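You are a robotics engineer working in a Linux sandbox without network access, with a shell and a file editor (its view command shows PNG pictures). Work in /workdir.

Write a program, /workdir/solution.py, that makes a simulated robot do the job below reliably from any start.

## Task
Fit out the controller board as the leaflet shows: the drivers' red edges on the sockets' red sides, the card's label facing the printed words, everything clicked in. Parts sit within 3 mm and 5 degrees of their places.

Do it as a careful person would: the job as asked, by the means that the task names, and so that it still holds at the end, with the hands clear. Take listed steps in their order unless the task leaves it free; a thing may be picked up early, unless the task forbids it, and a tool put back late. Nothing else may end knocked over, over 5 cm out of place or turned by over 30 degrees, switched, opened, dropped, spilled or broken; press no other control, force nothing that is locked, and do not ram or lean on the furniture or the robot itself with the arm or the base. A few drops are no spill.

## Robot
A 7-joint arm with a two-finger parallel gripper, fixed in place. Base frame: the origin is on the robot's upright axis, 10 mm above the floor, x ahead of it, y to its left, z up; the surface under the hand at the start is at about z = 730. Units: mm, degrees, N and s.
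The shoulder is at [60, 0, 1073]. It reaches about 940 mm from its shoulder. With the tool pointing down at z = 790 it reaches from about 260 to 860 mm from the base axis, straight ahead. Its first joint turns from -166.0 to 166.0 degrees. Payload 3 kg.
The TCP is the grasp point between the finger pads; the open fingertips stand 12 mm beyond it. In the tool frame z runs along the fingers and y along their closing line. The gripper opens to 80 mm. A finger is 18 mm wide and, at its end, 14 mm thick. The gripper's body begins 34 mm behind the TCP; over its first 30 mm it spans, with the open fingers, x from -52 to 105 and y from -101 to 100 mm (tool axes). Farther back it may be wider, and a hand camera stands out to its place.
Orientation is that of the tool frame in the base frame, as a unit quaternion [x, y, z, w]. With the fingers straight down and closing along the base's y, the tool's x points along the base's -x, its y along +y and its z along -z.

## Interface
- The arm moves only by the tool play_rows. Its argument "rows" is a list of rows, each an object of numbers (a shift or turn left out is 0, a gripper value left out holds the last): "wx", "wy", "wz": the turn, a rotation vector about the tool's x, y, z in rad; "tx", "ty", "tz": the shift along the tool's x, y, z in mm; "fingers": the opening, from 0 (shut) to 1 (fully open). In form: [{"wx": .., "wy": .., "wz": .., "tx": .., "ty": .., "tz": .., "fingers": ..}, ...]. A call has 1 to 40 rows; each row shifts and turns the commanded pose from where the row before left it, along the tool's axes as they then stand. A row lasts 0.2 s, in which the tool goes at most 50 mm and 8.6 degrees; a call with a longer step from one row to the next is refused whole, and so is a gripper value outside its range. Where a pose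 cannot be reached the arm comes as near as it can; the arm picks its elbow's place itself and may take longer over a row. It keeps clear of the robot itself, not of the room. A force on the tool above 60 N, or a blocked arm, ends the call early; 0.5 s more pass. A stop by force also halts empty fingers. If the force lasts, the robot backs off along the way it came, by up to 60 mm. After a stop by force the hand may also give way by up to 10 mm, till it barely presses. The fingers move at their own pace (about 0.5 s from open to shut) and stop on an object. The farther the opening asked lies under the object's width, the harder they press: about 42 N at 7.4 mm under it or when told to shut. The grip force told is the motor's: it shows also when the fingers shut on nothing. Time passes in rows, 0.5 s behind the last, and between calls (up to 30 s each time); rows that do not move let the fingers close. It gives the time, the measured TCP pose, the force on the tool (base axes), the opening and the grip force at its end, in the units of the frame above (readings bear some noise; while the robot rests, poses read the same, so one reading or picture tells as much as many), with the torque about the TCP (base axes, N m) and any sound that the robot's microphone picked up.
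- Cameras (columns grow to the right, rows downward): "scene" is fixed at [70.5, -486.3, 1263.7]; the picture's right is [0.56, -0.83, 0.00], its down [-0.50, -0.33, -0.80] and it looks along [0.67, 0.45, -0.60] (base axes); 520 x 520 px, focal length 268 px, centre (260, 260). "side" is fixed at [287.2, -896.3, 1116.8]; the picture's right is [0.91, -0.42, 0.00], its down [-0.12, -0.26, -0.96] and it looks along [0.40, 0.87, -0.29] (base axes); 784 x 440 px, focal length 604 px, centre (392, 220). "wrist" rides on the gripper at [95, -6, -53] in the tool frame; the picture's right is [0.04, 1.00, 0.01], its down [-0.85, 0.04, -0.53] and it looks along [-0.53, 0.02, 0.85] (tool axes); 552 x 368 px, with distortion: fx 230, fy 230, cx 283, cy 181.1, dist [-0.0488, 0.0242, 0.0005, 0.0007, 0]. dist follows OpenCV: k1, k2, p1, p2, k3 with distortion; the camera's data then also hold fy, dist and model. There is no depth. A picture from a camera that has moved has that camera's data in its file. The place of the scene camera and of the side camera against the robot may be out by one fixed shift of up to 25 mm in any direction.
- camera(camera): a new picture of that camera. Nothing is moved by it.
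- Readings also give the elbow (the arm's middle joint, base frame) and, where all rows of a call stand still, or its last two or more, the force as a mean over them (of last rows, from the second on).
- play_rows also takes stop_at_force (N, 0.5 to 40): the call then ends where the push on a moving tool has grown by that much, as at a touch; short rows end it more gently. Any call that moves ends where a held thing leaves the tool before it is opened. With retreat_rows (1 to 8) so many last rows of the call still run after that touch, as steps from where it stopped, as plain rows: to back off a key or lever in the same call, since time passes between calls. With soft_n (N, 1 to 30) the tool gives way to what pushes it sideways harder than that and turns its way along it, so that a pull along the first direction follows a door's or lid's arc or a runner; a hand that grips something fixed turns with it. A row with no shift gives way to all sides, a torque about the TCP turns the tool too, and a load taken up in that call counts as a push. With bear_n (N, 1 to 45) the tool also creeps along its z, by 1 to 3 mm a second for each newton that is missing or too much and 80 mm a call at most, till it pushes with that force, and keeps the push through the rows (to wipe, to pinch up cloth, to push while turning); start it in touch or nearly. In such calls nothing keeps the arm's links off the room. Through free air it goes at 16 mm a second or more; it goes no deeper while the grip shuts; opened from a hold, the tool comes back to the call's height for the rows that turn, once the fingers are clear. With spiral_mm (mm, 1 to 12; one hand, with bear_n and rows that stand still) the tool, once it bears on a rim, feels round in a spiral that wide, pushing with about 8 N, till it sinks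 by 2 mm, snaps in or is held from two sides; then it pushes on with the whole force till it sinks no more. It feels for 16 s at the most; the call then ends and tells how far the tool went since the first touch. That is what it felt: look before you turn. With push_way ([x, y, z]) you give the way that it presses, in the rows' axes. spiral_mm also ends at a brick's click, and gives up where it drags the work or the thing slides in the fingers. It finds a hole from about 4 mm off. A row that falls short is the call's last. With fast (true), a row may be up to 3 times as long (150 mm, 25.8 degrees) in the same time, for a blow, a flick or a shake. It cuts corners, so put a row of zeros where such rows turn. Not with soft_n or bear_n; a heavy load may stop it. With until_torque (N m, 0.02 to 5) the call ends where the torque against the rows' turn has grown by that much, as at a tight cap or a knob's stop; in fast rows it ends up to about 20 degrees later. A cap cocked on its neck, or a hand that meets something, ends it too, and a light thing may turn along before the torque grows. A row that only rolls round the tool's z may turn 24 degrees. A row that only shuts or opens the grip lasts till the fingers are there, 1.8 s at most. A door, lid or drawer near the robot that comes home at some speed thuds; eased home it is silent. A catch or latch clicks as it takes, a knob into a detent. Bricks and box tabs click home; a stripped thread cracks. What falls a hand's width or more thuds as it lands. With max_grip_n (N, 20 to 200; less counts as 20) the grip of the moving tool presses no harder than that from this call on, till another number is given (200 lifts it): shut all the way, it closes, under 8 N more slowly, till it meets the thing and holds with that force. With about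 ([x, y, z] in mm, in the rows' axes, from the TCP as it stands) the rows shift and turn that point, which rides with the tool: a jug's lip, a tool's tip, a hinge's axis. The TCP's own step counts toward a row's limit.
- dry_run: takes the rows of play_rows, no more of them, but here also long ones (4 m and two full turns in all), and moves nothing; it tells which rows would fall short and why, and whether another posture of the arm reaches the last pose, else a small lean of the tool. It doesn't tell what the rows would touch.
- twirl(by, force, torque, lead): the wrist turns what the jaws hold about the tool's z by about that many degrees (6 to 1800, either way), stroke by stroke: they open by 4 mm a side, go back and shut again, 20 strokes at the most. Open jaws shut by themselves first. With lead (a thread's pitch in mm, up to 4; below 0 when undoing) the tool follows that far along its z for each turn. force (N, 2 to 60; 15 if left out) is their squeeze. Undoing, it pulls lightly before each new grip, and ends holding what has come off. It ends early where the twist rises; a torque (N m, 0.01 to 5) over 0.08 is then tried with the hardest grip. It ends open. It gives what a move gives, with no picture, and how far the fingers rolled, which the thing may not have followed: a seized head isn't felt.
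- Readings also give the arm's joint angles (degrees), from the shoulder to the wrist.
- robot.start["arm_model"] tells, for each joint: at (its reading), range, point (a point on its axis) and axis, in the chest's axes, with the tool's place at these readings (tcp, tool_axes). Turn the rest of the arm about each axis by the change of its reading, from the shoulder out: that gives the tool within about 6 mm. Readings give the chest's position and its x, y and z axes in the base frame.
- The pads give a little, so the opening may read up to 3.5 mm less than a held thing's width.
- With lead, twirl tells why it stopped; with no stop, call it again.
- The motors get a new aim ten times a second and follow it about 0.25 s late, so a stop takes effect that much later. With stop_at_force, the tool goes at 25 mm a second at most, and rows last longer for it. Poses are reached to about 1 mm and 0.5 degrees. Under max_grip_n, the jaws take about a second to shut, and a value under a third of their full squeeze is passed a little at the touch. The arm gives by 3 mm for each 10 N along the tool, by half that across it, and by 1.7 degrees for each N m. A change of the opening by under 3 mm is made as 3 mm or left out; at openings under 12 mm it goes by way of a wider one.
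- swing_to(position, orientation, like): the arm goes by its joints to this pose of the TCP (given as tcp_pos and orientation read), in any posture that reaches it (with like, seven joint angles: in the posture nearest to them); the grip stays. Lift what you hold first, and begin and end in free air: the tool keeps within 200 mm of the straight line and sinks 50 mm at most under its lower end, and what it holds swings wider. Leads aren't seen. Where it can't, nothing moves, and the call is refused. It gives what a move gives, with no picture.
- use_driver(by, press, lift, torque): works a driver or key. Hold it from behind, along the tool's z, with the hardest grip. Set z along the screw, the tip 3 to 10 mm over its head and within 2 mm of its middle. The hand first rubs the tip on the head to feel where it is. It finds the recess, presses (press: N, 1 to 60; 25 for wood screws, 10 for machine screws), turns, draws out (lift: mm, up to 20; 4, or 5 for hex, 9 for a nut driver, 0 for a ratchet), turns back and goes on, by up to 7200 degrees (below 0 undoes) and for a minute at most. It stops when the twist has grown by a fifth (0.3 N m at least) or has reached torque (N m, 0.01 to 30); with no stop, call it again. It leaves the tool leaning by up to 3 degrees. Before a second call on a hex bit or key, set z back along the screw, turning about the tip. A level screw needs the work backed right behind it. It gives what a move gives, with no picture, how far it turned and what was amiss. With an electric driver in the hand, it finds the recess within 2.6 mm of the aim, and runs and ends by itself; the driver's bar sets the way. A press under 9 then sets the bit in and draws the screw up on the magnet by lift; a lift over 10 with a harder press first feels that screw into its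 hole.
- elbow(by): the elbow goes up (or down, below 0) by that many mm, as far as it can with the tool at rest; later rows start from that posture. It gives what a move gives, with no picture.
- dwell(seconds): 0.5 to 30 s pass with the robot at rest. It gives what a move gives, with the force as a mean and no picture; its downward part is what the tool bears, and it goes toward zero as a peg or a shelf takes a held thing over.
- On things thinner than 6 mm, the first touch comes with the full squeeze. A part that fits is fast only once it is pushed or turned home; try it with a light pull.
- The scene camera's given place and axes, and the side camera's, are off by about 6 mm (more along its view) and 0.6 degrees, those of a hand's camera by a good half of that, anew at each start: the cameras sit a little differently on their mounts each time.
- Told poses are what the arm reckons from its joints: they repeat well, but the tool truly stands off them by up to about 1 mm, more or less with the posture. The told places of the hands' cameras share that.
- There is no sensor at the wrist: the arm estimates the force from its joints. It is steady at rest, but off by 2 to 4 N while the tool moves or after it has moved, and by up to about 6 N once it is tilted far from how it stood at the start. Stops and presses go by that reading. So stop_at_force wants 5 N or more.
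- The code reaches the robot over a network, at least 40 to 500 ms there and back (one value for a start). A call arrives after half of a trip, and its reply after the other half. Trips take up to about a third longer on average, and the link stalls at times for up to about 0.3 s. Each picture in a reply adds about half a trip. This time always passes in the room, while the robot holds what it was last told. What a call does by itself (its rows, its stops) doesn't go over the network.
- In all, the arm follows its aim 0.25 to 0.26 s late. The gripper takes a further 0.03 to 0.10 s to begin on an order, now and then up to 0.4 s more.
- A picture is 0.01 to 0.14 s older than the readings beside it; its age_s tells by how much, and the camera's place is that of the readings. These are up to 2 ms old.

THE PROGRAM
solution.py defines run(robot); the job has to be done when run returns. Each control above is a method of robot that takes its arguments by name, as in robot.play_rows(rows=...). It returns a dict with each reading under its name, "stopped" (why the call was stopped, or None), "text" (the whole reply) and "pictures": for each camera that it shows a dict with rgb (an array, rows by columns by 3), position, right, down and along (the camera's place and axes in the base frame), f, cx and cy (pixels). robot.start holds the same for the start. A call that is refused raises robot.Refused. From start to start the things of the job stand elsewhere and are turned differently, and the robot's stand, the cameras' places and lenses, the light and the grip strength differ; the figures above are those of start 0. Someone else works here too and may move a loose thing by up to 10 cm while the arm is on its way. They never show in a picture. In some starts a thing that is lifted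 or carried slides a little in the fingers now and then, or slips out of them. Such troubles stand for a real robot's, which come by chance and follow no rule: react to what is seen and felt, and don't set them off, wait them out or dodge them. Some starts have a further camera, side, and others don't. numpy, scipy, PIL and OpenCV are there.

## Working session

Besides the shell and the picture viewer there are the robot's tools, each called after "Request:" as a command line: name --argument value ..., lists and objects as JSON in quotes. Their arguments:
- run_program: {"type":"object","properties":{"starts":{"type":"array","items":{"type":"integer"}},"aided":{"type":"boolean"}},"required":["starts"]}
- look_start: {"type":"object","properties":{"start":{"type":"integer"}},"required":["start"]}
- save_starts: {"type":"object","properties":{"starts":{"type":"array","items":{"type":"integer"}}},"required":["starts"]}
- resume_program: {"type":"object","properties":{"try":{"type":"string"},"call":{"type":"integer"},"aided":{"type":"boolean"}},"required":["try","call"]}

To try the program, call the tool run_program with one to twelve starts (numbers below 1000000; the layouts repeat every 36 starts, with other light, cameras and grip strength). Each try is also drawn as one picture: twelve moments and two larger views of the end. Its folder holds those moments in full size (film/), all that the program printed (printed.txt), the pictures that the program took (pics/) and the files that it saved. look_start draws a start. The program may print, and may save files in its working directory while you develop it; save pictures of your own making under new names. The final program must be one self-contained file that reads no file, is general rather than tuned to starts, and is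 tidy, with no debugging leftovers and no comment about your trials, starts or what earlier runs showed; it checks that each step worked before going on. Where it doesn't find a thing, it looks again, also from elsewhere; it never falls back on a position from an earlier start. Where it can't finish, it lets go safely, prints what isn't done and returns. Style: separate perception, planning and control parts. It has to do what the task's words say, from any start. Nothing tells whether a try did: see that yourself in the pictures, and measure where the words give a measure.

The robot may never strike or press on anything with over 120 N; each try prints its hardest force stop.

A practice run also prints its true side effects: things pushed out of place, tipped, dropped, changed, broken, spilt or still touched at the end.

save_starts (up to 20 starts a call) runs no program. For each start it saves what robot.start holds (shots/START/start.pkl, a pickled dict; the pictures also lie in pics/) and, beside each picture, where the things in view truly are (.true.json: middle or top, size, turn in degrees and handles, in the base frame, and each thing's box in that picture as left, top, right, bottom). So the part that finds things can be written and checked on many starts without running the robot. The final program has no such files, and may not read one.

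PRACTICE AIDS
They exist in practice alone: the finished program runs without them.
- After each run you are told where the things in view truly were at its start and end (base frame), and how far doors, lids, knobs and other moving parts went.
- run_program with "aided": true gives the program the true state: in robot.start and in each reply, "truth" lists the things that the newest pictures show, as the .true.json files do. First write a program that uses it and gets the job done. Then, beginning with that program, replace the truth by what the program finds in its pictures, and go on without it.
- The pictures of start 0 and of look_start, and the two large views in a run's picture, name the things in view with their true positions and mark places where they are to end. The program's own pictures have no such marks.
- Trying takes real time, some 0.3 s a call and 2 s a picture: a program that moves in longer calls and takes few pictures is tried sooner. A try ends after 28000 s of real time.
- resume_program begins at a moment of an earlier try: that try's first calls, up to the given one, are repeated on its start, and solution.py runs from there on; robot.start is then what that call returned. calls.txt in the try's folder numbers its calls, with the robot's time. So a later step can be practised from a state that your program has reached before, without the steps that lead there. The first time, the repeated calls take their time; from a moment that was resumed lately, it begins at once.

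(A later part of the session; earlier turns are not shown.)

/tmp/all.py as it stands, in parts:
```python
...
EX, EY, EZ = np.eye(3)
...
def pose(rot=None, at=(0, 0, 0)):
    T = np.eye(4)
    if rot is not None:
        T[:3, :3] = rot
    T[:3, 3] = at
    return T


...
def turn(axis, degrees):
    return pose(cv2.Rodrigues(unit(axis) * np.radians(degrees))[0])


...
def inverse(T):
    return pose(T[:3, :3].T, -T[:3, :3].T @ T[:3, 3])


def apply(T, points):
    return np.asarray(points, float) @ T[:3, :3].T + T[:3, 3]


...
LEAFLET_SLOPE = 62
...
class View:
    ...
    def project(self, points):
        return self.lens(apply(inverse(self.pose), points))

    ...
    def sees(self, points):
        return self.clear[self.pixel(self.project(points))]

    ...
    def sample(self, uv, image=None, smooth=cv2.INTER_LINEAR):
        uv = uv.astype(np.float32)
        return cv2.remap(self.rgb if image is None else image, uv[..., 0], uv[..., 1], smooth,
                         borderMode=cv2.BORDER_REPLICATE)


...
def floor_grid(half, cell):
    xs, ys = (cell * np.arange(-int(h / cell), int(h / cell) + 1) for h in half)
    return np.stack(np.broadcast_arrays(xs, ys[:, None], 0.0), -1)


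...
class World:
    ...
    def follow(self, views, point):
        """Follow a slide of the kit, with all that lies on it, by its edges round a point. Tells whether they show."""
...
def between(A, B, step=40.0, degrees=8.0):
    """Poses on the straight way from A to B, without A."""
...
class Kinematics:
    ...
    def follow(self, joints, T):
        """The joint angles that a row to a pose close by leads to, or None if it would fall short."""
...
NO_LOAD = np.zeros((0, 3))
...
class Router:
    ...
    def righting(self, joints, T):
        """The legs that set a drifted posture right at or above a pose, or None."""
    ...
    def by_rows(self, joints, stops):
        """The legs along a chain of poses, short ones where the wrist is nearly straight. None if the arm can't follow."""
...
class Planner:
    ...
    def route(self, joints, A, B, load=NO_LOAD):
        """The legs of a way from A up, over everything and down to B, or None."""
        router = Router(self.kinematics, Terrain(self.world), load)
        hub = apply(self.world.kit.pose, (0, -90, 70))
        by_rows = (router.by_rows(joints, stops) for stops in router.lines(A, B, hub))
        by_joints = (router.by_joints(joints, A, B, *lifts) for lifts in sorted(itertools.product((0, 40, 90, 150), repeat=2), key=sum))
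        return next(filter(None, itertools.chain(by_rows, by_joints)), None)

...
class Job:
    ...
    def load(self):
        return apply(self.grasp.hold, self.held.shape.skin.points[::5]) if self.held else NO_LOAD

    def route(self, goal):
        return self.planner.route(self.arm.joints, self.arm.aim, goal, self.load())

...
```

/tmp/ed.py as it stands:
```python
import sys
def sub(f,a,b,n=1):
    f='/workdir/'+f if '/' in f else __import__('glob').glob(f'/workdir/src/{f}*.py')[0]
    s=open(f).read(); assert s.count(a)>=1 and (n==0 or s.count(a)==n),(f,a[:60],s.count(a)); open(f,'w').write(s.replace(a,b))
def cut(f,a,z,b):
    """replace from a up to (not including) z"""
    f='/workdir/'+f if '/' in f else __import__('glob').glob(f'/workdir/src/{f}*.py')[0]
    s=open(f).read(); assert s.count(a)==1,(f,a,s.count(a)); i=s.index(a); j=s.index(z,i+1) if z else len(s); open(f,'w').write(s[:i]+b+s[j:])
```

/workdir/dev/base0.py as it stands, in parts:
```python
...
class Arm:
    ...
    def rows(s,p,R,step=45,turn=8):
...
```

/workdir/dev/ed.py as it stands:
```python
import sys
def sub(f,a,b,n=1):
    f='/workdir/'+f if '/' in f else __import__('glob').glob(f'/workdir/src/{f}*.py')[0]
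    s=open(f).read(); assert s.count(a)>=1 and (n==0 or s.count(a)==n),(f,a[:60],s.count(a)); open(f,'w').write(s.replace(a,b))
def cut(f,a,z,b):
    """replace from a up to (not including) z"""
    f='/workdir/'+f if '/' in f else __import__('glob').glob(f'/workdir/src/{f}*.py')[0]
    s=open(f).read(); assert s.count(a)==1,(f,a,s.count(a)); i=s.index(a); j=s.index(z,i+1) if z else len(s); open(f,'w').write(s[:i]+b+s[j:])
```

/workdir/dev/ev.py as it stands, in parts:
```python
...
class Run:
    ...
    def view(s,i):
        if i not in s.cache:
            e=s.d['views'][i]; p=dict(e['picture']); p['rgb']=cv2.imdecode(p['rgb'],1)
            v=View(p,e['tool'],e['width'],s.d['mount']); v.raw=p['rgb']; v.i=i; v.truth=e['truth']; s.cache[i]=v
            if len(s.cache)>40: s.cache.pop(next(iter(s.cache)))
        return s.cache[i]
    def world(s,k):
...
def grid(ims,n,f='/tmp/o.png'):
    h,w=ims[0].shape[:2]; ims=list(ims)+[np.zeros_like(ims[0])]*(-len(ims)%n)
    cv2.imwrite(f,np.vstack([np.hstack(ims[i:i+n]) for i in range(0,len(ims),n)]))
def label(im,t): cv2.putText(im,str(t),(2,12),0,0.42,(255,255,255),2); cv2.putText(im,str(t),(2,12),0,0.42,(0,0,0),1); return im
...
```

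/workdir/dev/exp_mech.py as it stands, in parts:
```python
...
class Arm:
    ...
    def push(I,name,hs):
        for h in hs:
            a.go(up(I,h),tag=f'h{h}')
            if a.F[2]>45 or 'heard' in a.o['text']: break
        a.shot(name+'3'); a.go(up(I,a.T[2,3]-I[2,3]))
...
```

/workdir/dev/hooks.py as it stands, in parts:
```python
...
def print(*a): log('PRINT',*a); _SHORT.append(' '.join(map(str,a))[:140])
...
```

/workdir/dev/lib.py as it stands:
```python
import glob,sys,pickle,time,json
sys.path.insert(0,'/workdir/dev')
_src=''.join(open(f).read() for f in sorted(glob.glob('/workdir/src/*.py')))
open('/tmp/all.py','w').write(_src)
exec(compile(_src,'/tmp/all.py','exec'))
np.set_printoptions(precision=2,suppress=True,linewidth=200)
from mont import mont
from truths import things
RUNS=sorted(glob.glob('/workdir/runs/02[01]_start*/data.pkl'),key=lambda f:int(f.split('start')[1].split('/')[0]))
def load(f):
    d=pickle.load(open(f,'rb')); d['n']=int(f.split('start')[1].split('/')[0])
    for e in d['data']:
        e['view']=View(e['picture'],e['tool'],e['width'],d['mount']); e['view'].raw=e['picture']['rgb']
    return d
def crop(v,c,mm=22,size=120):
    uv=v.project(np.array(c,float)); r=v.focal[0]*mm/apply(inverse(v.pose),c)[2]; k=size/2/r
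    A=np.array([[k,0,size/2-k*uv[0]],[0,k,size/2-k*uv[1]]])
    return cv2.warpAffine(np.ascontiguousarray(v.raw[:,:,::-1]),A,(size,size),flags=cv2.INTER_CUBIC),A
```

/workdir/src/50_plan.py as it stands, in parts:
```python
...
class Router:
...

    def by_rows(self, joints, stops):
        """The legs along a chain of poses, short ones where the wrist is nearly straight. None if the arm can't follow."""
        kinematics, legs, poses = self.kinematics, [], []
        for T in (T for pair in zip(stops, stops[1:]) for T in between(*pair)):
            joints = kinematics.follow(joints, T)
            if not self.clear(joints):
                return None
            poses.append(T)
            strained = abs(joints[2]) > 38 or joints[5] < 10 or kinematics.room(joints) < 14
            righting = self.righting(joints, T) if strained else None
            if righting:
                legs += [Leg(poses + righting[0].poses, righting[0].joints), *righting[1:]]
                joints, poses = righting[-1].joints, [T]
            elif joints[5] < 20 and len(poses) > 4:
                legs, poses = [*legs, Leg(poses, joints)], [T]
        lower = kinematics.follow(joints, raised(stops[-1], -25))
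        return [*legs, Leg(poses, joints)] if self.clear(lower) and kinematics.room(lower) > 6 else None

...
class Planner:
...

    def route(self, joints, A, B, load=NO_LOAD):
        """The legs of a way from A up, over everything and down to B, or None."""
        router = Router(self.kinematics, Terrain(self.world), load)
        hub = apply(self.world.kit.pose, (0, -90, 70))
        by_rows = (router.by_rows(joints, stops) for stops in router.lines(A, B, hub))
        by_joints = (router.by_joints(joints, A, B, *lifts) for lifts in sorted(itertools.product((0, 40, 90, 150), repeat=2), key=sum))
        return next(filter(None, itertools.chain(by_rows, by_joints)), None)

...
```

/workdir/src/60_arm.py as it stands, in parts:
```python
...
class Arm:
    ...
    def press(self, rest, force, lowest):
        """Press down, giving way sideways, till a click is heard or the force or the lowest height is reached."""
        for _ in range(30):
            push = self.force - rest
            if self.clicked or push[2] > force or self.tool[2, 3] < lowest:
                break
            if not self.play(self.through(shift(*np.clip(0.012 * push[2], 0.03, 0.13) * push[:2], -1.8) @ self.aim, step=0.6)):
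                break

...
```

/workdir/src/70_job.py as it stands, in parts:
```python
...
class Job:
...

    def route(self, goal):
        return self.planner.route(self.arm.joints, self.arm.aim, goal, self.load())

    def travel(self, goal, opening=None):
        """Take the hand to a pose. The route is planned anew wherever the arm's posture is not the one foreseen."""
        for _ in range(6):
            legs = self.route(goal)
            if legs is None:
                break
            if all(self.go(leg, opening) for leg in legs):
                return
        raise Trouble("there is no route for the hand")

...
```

```bash
cd /workdir; grep -c "LEG" runs/035_*/log.txt | sed 's/runs.035_start//;s/.log.txt//' | tr '\n' ' '; echo; grep -c "REFUSED" runs/035_*/log.txt | sed 's/runs.035_start//;s/.log.txt//'| tr '\n' ' '; echo; grep -h "LEG.*True" runs/035_*/log.txt | head -5; for s in 42 45; do n=$(grep -n "no route" runs/035_start$s/log.txt | cut -d: -f1); W=170 dev/lg 035_start$s $((n-7)) $((n+1)); echo; done
```

```text
33:0 41:2 42:6 43:0 44:0 45:6 46:0 47:0 48:0 49:1 50:0 51:0 
33:0 41:0 42:0 43:0 44:0 45:0 46:0 47:0 48:0 49:0 50:0 51:0 
[384 637s] creep 0.0 xy [0.1 0.3] tilt 33 F [ 0.9 -0.6 1.8]
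[393 653s] LEG 0 False [ 9 19 33 156 18 -11 -41] [ 16 18 19 156 -14 -10 -14] fore 163
[395 656s] LEG 0 False [ 9 19 33 156 18 -11 -41] [ 16 18 19 156 -14 -10 -14] fore 163
[397 659s] LEG 0 False [ 9 19 33 156 18 -11 -41] [ 16 18 19 156 -14 -10 -14] fore 163
[399 662s] LEG 0 False [ 9 19 32 156 18 -11 -41] [ 16 18 19 156 -14 -10 -14] fore 163
[401 665s] LEG 0 False [ 9 19 32 156 18 -10 -41] [ 16 18 19 156 -14 -10 -14] fore 163
[403 668s] LEG 0 False [ 9 19 32 156 18 -10 -41] [ 16 18 19 156 -14 -10 -14] fore 163
[403 668s] PRINT driver 5: there is no route for the hand; trying again.
[416 686s] search driver ev 55 v [67, 68] at [ 2.1 -161.8 2.1] tilt 0 m 1.66 c 0.57 p 0.67 e 0.66 rest T [-0.4 0.3 0.3] tilt 0

[564 897s] hold plug2 ev 93 v [96] [0. 0. 0.] T [-1.1 -0.6 -0.5] tilt 90 
[569 908s] LEG 0 False [ 50 0 -51 162 1 17 75] [ -1 0 0 162 0 17 75] fore 222
[571 911s] LEG 0 False [ 50 0 -51 162 2 17 74] [ 24 0 -25 162 0 17 75] fore 221
[573 914s] LEG 0 False [ 50 0 -51 162 2 17 74] [ 24 0 -25 162 0 17 75] fore 221
[575 917s] LEG 0 False [ 50 1 -51 162 2 16 74] [ 24 0 -25 162 1 17 75] fore 221
[577 920s] LEG 0 False [ 50 0 -51 162 2 16 74] [ 24 0 -25 162 1 17 74] fore 221
[580 924s] LEG 0 False [ 26 0 -28 162 1 17 74] [ -1 0 0 162 0 17 75] fore 221
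[580 924s] PRINT the red fuse: there is no route for the hand; trying again.
[585 930s] hold plug2 ev 94 v [97] [0. 0. 0.] T [-0.5 0.5 0.2] tilt 90 
```

```bash
cd /workdir/dev; cat > /tmp/e.py <<'E'
from ed import *
sub('50','''    def by_rows(self, joints, stops):
        """The legs along a chain of poses, short ones where the wrist is nearly straight. None if the arm can't follow."""
        kinematics, legs, poses = self.kinematics, [], []
        for T in (T for pair in zip(stops, stops[1:]) for T in between(*pair)):
''','''    def by_rows(self, joints, stops, delay):
        """The legs along a chain of poses, short ones where the wrist is nearly straight. None if the arm can't follow."""
        kinematics, legs, poses = self.kinematics, [], []
        for row, T in enumerate(T for pair in zip(stops, stops[1:]) for T in between(*pair)):
''')
sub('50','righting = self.righting(joints, T) if strained else None','righting = self.righting(joints, T) if strained and row >= delay else None')
sub('50','''    def route(self, joints, A, B, load=NO_LOAD):
        """The legs of a way from A up, over everything and down to B, or None."""''','''    def route(self, joints, A, B, load=NO_LOAD, delay=0):
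        """The legs of a way from A up, over everything and down to B, or None. The posture stays for delay rows."""''')
sub('50','router.by_rows(joints, stops) for','router.by_rows(joints, stops, delay) for')
sub('70','''    def route(self, goal):
        return self.planner.route(self.arm.joints, self.arm.aim, goal, self.load())''','''    def route(self, goal, delay=0):
        return self.planner.route(self.arm.joints, self.arm.aim, goal, self.load(), delay)''')
sub('70','''        for _ in range(6):
            legs = self.route(goal)
''','''        for delay in (0, 3, 3, 5, 5, 8, 12, 20):
            legs = self.route(goal, delay) or self.route(goal)
''')
sub('60','''        """Press down, giving way sideways, till a click is heard or the force or the lowest height is reached."""''','''        """Press down, giving way sideways, up to a force or a lowest height. After a click, a light push is enough."""''')
sub('60','if self.clicked or push[2] > force or self.tool[2, 3] < lowest:','if push[2] > (min(force, 13) if self.clicked else force) or self.tool[2, 3] < lowest:')
E
PYTHONPATH=. python /tmp/e.py; cat > /tmp/t2.py <<'E'
import pickle,glob,numpy as np
L=[]
for f in sorted(glob.glob('/workdir/runs/035_*/data.pkl')):
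    d=pickle.load(open(f,'rb')); L+=[(n,np.abs(q-e).max(),fz,q[5]) for n,q,e,fz,c in d['legs']]
L=np.array(L)
for name,m in (('rows',L[:,0]>0),('swing',L[:,0]==0)): print(name,m.sum(),np.percentile(L[m,1],[50,90,99,99.9,100]).round(1),'fore',np.percentile(L[m,2],[0,0.2,1,5]).round(0))
E
python /tmp/t2.py; grep -h "     off " ../runs/03[45]_*/log.txt | sed 's/.*off \[//;s/\].*//' | awk '{print $3}' | sort -n | tail -12 | tr '\n' ' '
```

```text
rows 3274 [ 0.6  1.7  4.8 16.4 28.6] fore [ 70.  89. 114. 142.]
swing 329 [ 1.2  6.4 33.  73.5 73.5] fore [105. 106. 109. 127.]
1.2 1.2 1.2 1.2 1.2 1.3 1.3 1.3 1.4 1.4 1.6 1.8 
```

```bash
cd /workdir; cat src/20_views.py; awk 'length>125' src/*.py | wc -l; awk 'length>130' src/*.py | wc -l; awk 'length>120' src/*.py | wc -l
```

```text
# ======================================================================================
# Perception: pictures, edge fits and the kit
# ======================================================================================

def finger_boxes(opening):
    """The two fingers in the tool frame."""
    steps = (((-4, 12), 0, 14.5), ((-10, -4), 6, 20), ((-16, -10), 9, 24), ((-34, -16), 10, 27))
    return np.array([box((18, far - near), z, 0, side * (opening + near + far) / 2)
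                     for side in (-1, 1) for z, near, far in steps])


@functools.lru_cache(maxsize=8)
def pixel_rays(columns, rows, fx, fy, cx, cy, *dist):
    """Each pixel's line of sight in the camera's frame."""
    flat = np.float32(np.stack(np.meshgrid((np.arange(columns) - cx) / fx, (np.arange(rows) - cy) / fy), -1))
    if any(dist):
        flat = cv2.undistortPoints(flat.reshape(-1, 1, 2), np.eye(3), np.array(dist)).reshape(flat.shape)
    return np.dstack([flat, np.ones_like(flat[..., 0])])


class View:
    """One picture with its camera; tool and opening are given for the wrist camera."""

    def __init__(self, picture, tool=None, opening=0.0, mount=np.eye(4)):
        self.rgb = cv2.GaussianBlur(np.asarray(picture["rgb"], np.float32), (0, 0), 0.6)
        self.size = np.array(self.rgb.shape[1::-1])
        axes = np.transpose([picture[name] for name in ("right", "down", "along")])
        self.told = pose(Rotation.from_matrix(axes).as_matrix(), picture["position"])
        self.focal = np.array([picture["f"], picture.get("fy", picture["f"])])
        self.centre = np.array([picture["cx"], picture["cy"]])
        self.dist = [float(k) for k in picture.get("dist", np.zeros(5))]
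        self.rays = pixel_rays(*self.size, *self.focal, *self.centre, *self.dist)
        self.tool, self.opening = tool, opening
        self.set_mount(mount)

    def set_mount(self, mount):
        self.pose = self.told @ mount
        self.eye = self.pose[:3, 3]
        self.clear = np.ones(self.rgb.shape[:2], bool)
        if self.tool is not None:
            self.clear = ~self.cover(self.tool, finger_boxes(self.opening), 0.8)
        self.clear[[0, 1, -2, -1]] = self.clear[:, [0, 1, -2, -1]] = False

    def in_tool_frame(self):
        view = copy.copy(self)
        view.pose = inverse(self.tool) @ self.pose
        view.eye = view.pose[:3, 3]
        return view

    def lens(self, q):
        """Pixels of points given in the camera's frame."""
        k1, k2, p1, p2, k3 = self.dist
        depth = np.maximum(q[..., 2], 1.0)
        x, y = q[..., 0] / depth, q[..., 1] / depth
        x, y = np.clip(x, -8, 8), np.clip(y, -8, 8)
        r = np.minimum(x * x + y * y, 3.5)
        bulge = 1 + r * (k1 + r * (k2 + r * k3))
        return np.stack([x * bulge + 2 * p1 * x * y + p2 * (r + 2 * x * x),
                         y * bulge + 2 * p2 * x * y + p1 * (r + 2 * y * y)], -1) * self.focal + self.centre

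    def project(self, points):
        return self.lens(apply(inverse(self.pose), points))

    def pixel(self, uv):
        """Index (rows, columns) of the nearest pixels; points outside land on the picture's border."""
        return tuple(np.clip(uv[..., k] + 0.5, 0, int(self.size[k]) - 1).astype(np.int32) for k in (1, 0))

    def sees(self, points):
        return self.clear[self.pixel(self.project(points))]

    def cover(self, T, boxes, grow=0.0):
        """Mask of the pixels that the boxes cover."""
        mask = np.zeros(self.rgb.shape[:2], bool)
        camera = inverse(T) @ self.pose
        q = apply(inverse(camera), corners(boxes + [[-grow], [grow]]))
        uv, ahead = self.lens(q), q[..., 2:] > 5
        spare = 1 + 0.04 * np.ptp(uv, axis=1).max(1, keepdims=True) + 1e5 * ~ahead.all(1)
        low, high = np.clip([uv.min(1) - spare, uv.max(1) + spare + 1], 0, self.size).astype(int)
        for i in np.flatnonzero((high > low).all(1) & ahead.any((1, 2))):
            window = np.s_[low[i, 1]:high[i, 1], low[i, 0]:high[i, 0]]
            mask[window] |= blocked(camera[:3, 3], cv2.transform(self.rays[window], camera[:3, :3]), boxes[[i]], -grow)
        return mask

    def cut_out(self, point, radius, cell):
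        """The picture round a point, as a plain camera aimed at it would show it with cell mm to a pixel."""
        half, along = int(radius / cell), unit(point - self.eye)
        right = unit(np.cross(self.pose[:3, 1], along))
        down, focal = np.cross(along, right), round(np.linalg.norm(point - self.eye) / cell)
        u = np.arange(-half, half + 1)[:, None] / focal
        uv = self.project(self.eye + 100 * (along + u * right + u[:, None] * down))
        cut = View(dict(rgb=self.sample(uv), position=self.eye, right=right, down=down, along=along,
                        f=focal, cx=half, cy=half))
        cut.clear &= self.clear[self.pixel(uv)]
        return cut

    def sample(self, uv, image=None, smooth=cv2.INTER_LINEAR):
        uv = uv.astype(np.float32)
        return cv2.remap(self.rgb if image is None else image, uv[..., 0], uv[..., 1], smooth,
                         borderMode=cv2.BORDER_REPLICATE)


class EdgeMatch:
    """Where the picture has an edge beside each visible edge point of a shape posed at T."""

    def __init__(self, view, shape, T, reach, others=()):
        self.view = view
        world = apply(T, shape.edge_points)
        uv = view.project(world)
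        keep = np.flatnonzero(view.clear[view.pixel(uv)])
        keep = keep[~hidden(world[keep], view.eye, ((T, shape.boxes), *others))]
        self.points, uv = shape.edge_points[keep], uv[keep]
        along = unit(view.project(apply(T, self.points + 0.1 * shape.edge_ways[keep])) - uv)
        self.across = along[:, ::-1] * [1, -1]
        self.found, self.weight = uv, np.zeros(len(uv))
        if len(uv) > 2:
            offset, strength = self.search(uv, along, reach)
            self.found = uv + offset[:, None] * self.across
            self.weight = np.clip((strength - 1.5) / 8, 0, 1) * np.where(self.crowded(uv, along), 0.15, 1)

    def search(self, uv, along, reach):
        steps = np.arange(-reach - 1, reach + 1.01, 0.5)
        line = uv[:, None] + steps[:, None] * self.across[:, None]
        profile = np.mean([self.view.sample(line + side * along[:, None], smooth=cv2.INTER_CUBIC)
                           for side in (-1, 0, 1)], 0)
        slope = np.linalg.norm(profile[:, 2:] - profile[:, :-2], axis=-1)
        a, b, c, steps = slope[:, :-2], slope[:, 1:-1], slope[:, 2:], steps[2:-2]
        peaks = np.where((b >= a) & (b > c), b * np.exp(-1.5 * (steps / reach) ** 2), 0)
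        best = np.arange(len(uv)), peaks.argmax(1)
        a, b, c = a[best], b[best], c[best]
        fine = np.clip(0.25 * (a - c) / np.minimum(a - 2 * b + c, -1e-6), -0.5, 0.5)
        return steps[best[1]] + fine, np.where(peaks[best] > 0, b, 0)

    def crowded(self, uv, along):
        """Points with another, parallel edge too near to tell the two apart."""
        i, j = cKDTree(uv).query_pairs(3.2, output_type="ndarray").T
        apart = np.abs(((uv[i] - uv[j]) * self.across[i]).sum(1))
        near = (apart > 0.5) & (apart < 2.6) & (np.abs((along[i] * along[j]).sum(1)) > 0.95)
        return np.isin(np.arange(len(uv)), np.r_[i[near], j[near]])

    def error(self, in_camera):
        return ((self.view.lens(apply(in_camera, self.points)) - self.found) * self.across).sum(1)

    def share(self, T, within=0.8):
        """The share of the edge points that have an edge right at them."""
        on_edge = (np.abs(self.error(inverse(self.view.pose) @ T)) < within) & (self.weight > 0.02)
        return on_edge.sum() / max(len(on_edge), 20)


def adjust(matches, placing, x, sigma, softness, rounds=1):
    """Robust least squares on edge matches. placing(x) gives each match's pose in its camera; x ~ 0 +- sigma."""
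    def errors(values):
        return np.concatenate([match.error(T) for match, T in zip(matches, placing(values))])

    weight, prior = np.concatenate([match.weight for match in matches]), np.asarray(sigma, float) ** -2
    for _ in range(rounds):
        error, step = errors(x), np.zeros(len(x))
        slopes = np.transpose([(errors(x + 1e-5 * d) - error) / 1e-5 for d in np.eye(len(x))])
        for _ in range(6):
            w = weight / (1 + ((error + slopes @ step) / softness) ** 2)
            step = -np.linalg.solve(slopes.T @ (slopes * w[:, None]) + np.diag(prior), slopes.T @ (w * error) + prior * x)
        x = x + step
    return x


def fit_edges(views, shape, T, reaches, sigma, axes=np.eye(3), others=()):
    """Refine a pose on the pictures' edges; sigma is the doubt in mm and degrees along and about the given axes."""
    pivot = pose(axes, apply(T, shape.middle))
    sigma = np.maximum(np.r_[sigma[:3], np.radians(sigma[3:])], 1e-5)
    x = np.zeros(6)

    def moved(values):
        return pivot @ twist(values) @ inverse(pivot) @ T

    for reach in reaches:
        matches = [EdgeMatch(view, shape, moved(x), reach, others) for view in views]
        x = adjust(matches, lambda values: [inverse(view.pose) @ moved(values) for view in views], x, sigma, 0.25 * reach)
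    return moved(x), np.mean([match.share(moved(x)) for match in matches])


def edge_maps(view):
    """For eight directions, how clearly each pixel lies on an edge that runs across that direction."""
    level = np.log(view.rgb + 25)
    du, dv = (cv2.Sobel(level, cv2.CV_32F, *order, scale=1 / 8) for order in ((1, 0), (0, 1)))
    steep = np.sqrt((du * du + dv * dv).sum(-1))
    maps = []
    for a in np.arange(8) * np.pi / 8:
        across = ((du * np.float32(np.cos(a)) + dv * np.float32(np.sin(a))) ** 2).sum(-1) / (steep ** 2 + 1e-6)
        strength = across ** 3 * steep / (steep + 0.08)
        maps.append(strength - cv2.GaussianBlur(strength, (0, 0), 3))
    return np.array(maps) * view.clear


def find_slide(views, things, point, leeway, others=()):
    """The level move that best lays the things' edges round a point onto the pictures' edges, and how well it does."""
    points = np.vstack([apply(thing.pose, thing.shape.edge_points) for thing in things])
    ways = np.vstack([thing.shape.edge_ways @ thing.pose[:3, :3].T for thing in things])
    weights = np.exp(-0.5 * ((points - point) ** 2).sum(1) / 90 ** 2)
    solids = [(thing.pose, thing.shape.boxes) for thing in things] + list(others)
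    shifts, yaws = floor_grid((leeway, leeway), max(0.6, leeway / 26)).reshape(-1, 3), np.arange(-leeway, leeway + 1) * 0.3
    score, total = np.zeros((len(yaws), len(shifts))), 0
    for view in views:
        seen = np.flatnonzero(view.sees(points) & (weights > 0.15))
        seen = seen[~hidden(points[seen], view.eye, solids)]
        seen = seen[::len(seen) // 500 + 1]
        maps, uv = edge_maps(view), view.project(points[seen])
        along = view.project(points[seen] + 0.1 * ways[seen]) - uv
        across = np.rint(np.arctan2(along[:, 0], -along[:, 1]) * 8 / np.pi).astype(int) % 8
        slopes = np.float32([view.project(points[seen] + way) - uv for way in (EX, EY)])
        moves = np.einsum("sk,kpc->spc", np.float32(shifts[:, :2]), slopes)
        for k, yaw in enumerate(yaws):
            turned = np.float32(view.project(point + apply(turn(EZ, yaw), points[seen] - point)))
            score[k] += maps[(across, *view.pixel(turned + moves))] @ weights[seen]
        total += weights[seen].sum()
    score = score / (total + 100) - 0.0007 * np.linalg.norm(shifts, axis=1) - 0.003 * np.abs(yaws)[:, None]
    k, i = np.unravel_index(score.argmax(), score.shape)
    return shift(point + shifts[i]) @ turn(EZ, yaws[k]) @ shift(-point), score[k, i]


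def hues(rgb):
    """Two hue channels and a weak brightness channel; a colour cast only adds a constant to them."""
    level = np.log(np.asarray(rgb, np.float32) + 8)
    return np.stack([level[..., 0] - level[..., 1], level[..., 1] - level[..., 2], 0.3 * level.mean(-1)], -1)


def floor_grid(half, cell):
    xs, ys = (cell * np.arange(-int(h / cell), int(h / cell) + 1) for h in half)
    return np.stack(np.broadcast_arrays(xs, ys[:, None], 0.0), -1)


def kit_from_above(half, cell):
    grid = floor_grid(half, cell)[..., :2]
    image = np.full(grid.shape[:2] + (3,), COLOURS["table"], np.float32)
    for material, b in [("mat", box((440, 200), (0, 0), -70, -180))] + draw_kit()[0] + draw_controller()[0]:
        if material:
            image[((grid >= b[0, :2]) & (grid <= b[1, :2])).all(-1)] = COLOURS[material]
    return cv2.GaussianBlur(hues(image), (0, 0), 0.8)


def match_kit(view, guess, half, leeway, cell, yaws, scales):
    """Slide a drawing of the kit over the picture as seen from above. Gives likeness, pose and scale."""
    templates = [kit_from_above(half, cell / scale) for scale in scales]
    grid = floor_grid(np.add(half, leeway), cell)
    best = (-1.0, guess, 1.0)
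    for yaw in yaws:
        frame = guess @ turn(EZ, yaw)
        uv = view.project(apply(frame, grid))
        image, seen = hues(view.sample(uv)), view.clear[view.pixel(uv)]
        if seen.sum() < 100:
            continue
        image[~seen] = np.median(image[seen], axis=0)
        image[::2, ::2] += 0.05
        for scale, template in zip(scales, templates):
            _, likeness, _, (u, v) = cv2.minMaxLoc(cv2.matchTemplate(image, template, cv2.TM_CCOEFF_NORMED))
            if likeness > best[0]:
                best = (likeness, frame @ shift(grid[v + template.shape[0] // 2, u + template.shape[1] // 2]), scale)
    return best


def spot_kit(view, around):
    """The kit's rough pose from one far picture, with its likeness."""
    return match_kit(view, shift(around), (340, 160), 650, 6, np.arange(0, 360, 6), [0.97])[:2]


def spot_controller(view, guess, scale, leeway):
    """The controller's pose and apparent scale in one near picture, with the share of its edges found."""
    lift = shift(0, 0, 13)
    _, T, scale = match_kit(view, guess @ lift, (125, 78), leeway, 1.5, np.arange(-8, 9, 2) * leeway / 60,
                            scale * (1 + np.arange(-5, 6) * leeway / 2400))
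    shape = Shape(draw_controller(), scale, 2.5)
    T, share = fit_edges([view], shape, T @ inverse(lift), (6, 4, 3, 2, 1.5), (8, 8, 15, 0.3, 0.3, 3))
    return share, T, scale


def meeting_point(origins, ways):
    flat = np.eye(3) - unit(ways)[:, :, None] * unit(ways)[:, None]
    return np.linalg.solve(flat.sum(0), np.einsum("nij,nj->i", flat, origins))


def calibrate(views, spots):
    """The controller's pose, the kit's scale and the wrist camera's true seat, from views all round."""
    nominal = Shape(draw_controller(), 1.0, 2.5)
    eyes = np.array([view.eye for view in views])
    start = pose(turn(EZ, heading(spots[0][1][:3, 0]))[:3, :3],
                 meeting_point(eyes, [T[:3, 3] for _, T, _ in spots] - eyes))

    def scaled(T, scale):
        return T @ np.diag([scale, scale, scale, 1])

    def unpack(x):
        return start @ twist([*x[:3], 0, 0, x[3]]), 1 + x[4], twist(x[5:11])

    def placing(x):
        T, scale, mount = unpack(x)
        return [inverse(view.told @ mount @ twist(wobble)) @ scaled(T, scale)
                for view, wobble in zip(views, x[11:].reshape(-1, 6))]

    sigma = [30, 30, 30, 0.1, 0.2] + [3] * 3 + [0.007] * 3 + ([0.1] * 3 + [0.0004] * 3) * len(views)
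    matches = [EdgeMatch(view, nominal, scaled(T, scale), 1.5) for view, (_, T, scale) in zip(views, spots)]
    x = adjust(matches, placing, np.zeros(len(sigma)), sigma, 30, rounds=2)
    for reach in (2, 1.5):
        matches = [EdgeMatch(view, nominal, view.pose @ T, reach) for view, T in zip(views, placing(x))]
        x = adjust(matches, placing, x, sigma, 0.25 * reach)
    return unpack(x)
33
19
61
```

```bash
cd /workdir/dev; cat > /tmp/t3.py <<'E'
from ev import *
A=[];B=[]
for d in sorted(glob.glob('/workdir/runs/03[45]_*')):
    r=Run(d.split('/')[-1]); w=r.world(0); n=d.split('start')[1]
    pts=apply(w.leaflet.pose@turn(EX,LEAFLET_SLOPE),floor_grid((215,135),1.7)[::-1]+[0,135,0])
    best=None
    for i,e in enumerate(r.d['views'][:20]):
        v=r.view(i); uv=v.project(pts[::20,::20]); s=v.sees(pts[::20,::20]).mean()**3*cv2.contourArea(cv2.convexHull(np.float32(np.clip(uv.reshape(-1,2),0,v.size))))
        if best is None or s>best[0]: best=(s,v)
    v=best[1]; im=v.sample(v.project(pts),v.raw,cv2.INTER_CUBIC)[...,::-1].astype(float); im=np.uint8(np.clip(im*235/np.percentile(im,90),0,255)).copy(); A.append(label(im,n))
    pts=apply(w.kit.pose,w.scale*(floor_grid((42,22),0.34)[::-1]+[-50,-32,9.4]))
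    v=max((r.view(i) for i in range(2,9)),key=lambda v:v.sees(pts[::10,::10]).mean()-apply(inverse(w.kit.pose),v.eye)[1]/500-np.linalg.norm(v.eye-pts[0,0])/500)
    B.append(label(v.sample(v.project(pts),v.raw,cv2.INTER_CUBIC)[...,::-1].copy(),n))
grid(A,6,'/tmp/a.png'); grid(B,6,'/tmp/b.png')
E
./py /tmp/t3.py
```

```text
(no output)
```

View /tmp/a.png

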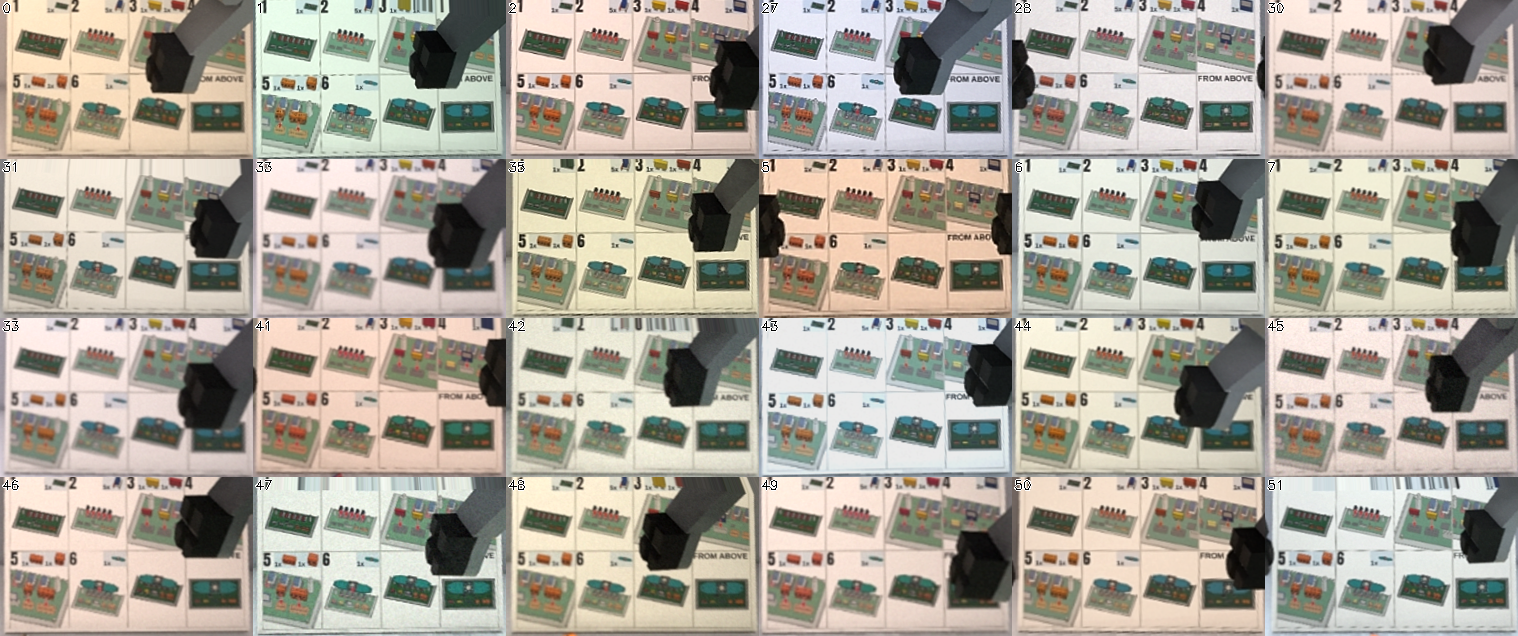

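View /tmp/b.png

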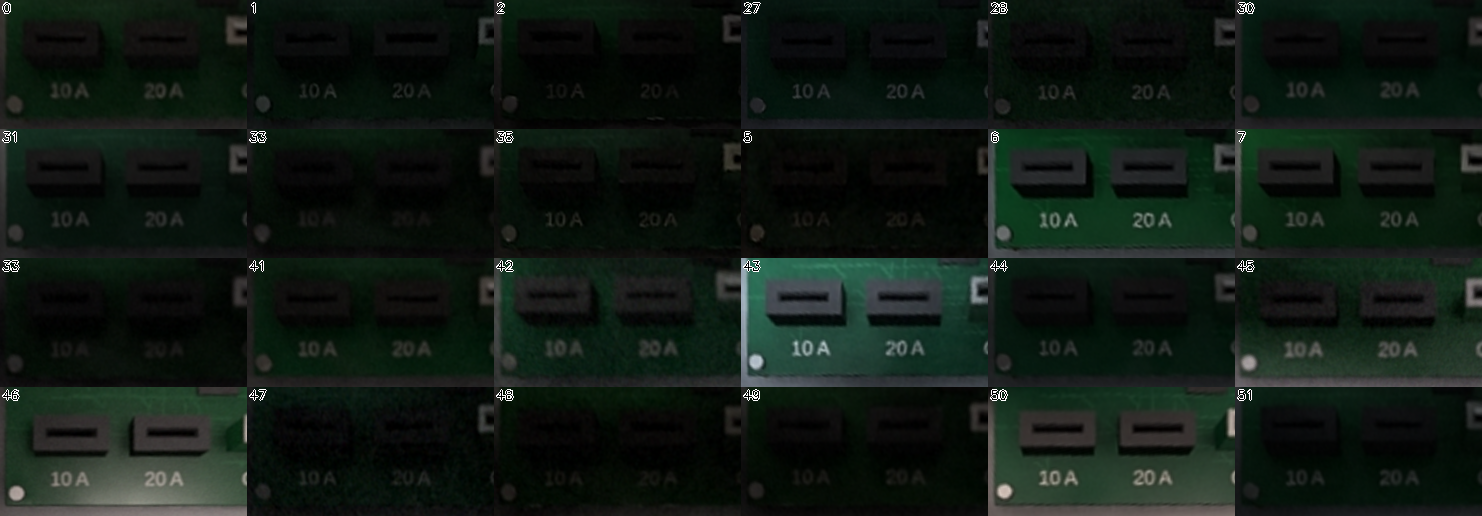

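```bash
cd /workdir; grep -n "min(force, 13)" src/60_arm.py; grep -c "delay" src/50_plan.py src/70_job.py; cat > solution.py <<'E'
def run(robot):
    print(robot.start["tcp_pos"], robot.start["wrist_force"])
    for _ in range(4):
        r = robot.play_rows(rows=[{"tz": 0.6}] * 3)
        print(r["tcp_pos"], r["wrist_force"], [l for l in r["text"].splitlines() if l.startswith("heard")])
    robot.play_rows(rows=[{"tz": -6}])
    robot.play_rows(rows=[{"fingers": 0.27}])
    robot.play_rows(rows=[{"tz": -12}] * 4)
    for t in robot.camera(camera="wrist")["truth"]:
        if "plug" in t["name"] or "fuse" in t["name"]:
            print(t["name"], t["centre"])
E
```

```text
98:            if push[2] > (min(force, 13) if self.clicked else force) or self.tool[2, 3] < lowest:
src/50_plan.py:5
src/70_job.py:4
```

Request:
resume_program --try "035_start49" --call 832 --aided true

```text
start 49: the program ran to its end; ended at 1258 s after 8 calls; force stops 0; side effects: none; picture: runs/036_start49/film.png
truly, at the start (base frame, mm): stepper driver middle [549.0, 63.0, 757.0], turned 7.0 degrees; stepper driver middle [536.0, 171.0, 749.0], turned -12.0 degrees; stepper driver middle [520.0, 8.0, 757.0], turned -173.0 degrees; stepper driver middle [692.0, -35.0, 754.0], turned 153.0 degrees; stepper driver middle [684.0, -175.0, 754.0], turned 83.0 degrees; red fuse middle [550.0, -290.0, 749.0], turned 173.0 degrees; yellow fuse middle [730.0, -367.0, 749.0], turned 166.0 degrees; memory card middle [572.0, -396.0, 762.0], turned 86.0 degrees; two-way terminal plug middle [638.0, -313.0, 754.0], turned 159.0 degrees; four-way terminal plug middle [708.0, -416.0, 749.0], turned 2.0 degrees; fan bracket middle [650.0, 75.0, 763.0], turned -83.0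 degrees; yellow towel middle [612.0, 376.0, 763.0], its own corners [[630.0, 479.0, 746.0], [540.0, 388.0, 739.0], [600.0, 253.0, 741.0], [655.0, 430.0, 754.0]], 20% lying open
truly, at the end (base frame, mm): stepper driver middle [623.0, -146.0, 769.0], turned -82.0 degrees; stepper driver middle [626.0, -169.0, 769.0], turned -83.0 degrees; stepper driver middle [617.0, -101.0, 769.0], turned -82.0 degrees; stepper driver middle [620.0, -124.0, 769.0], turned -83.0 degrees; stepper driver middle [614.0, -78.0, 769.0], turned -82.0 degrees; red fuse middle [563.0, -66.0, 767.0], turned 97.0 degrees; yellow fuse middle [567.0, -96.0, 767.0], turned 97.0 degrees; memory card middle [571.0, -130.0, 771.0], turned -83.0 degrees; two-way terminal plug middle [575.0, -160.0, 767.0], turned -83.0 degrees; four-way terminal plug middle [708.0, -416.0, 749.0], turned 2.0 degrees; fan bracket middle [653.0, 72.0, 763.0], turned -83.0 degrees; controller board middle [597.0, -127.0, 769.0], turned -83.0 degrees; controller kit board middle [620.0, -123.0, 747.0], turned -83.0 degrees; controller leaflet middle [905.0, -212.0, 871.0], turned -74.0 degrees
[574.3, -159.5, 781.3] [2.3, 2.3, 5.8]
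[574.4, -159.9, 780.3] [1.4, 3.2, 5.5] []
[574.6, -160.1, 780.1] [0.2, 3.6, 10.2] []
[574.9, -160.4, 780.1] [0.4, 2.9, 14.5] []
[575.1, -160.4, 780.0] [-1.0, 3.2, 19.4] []
red fuse [563.0, -66.0, 767.0]
yellow fuse [567.0, -96.0, 767.0]
two-way terminal plug [575.0, -160.0, 767.0]
four-way terminal plug [708.0, -416.0, 749.0]
```

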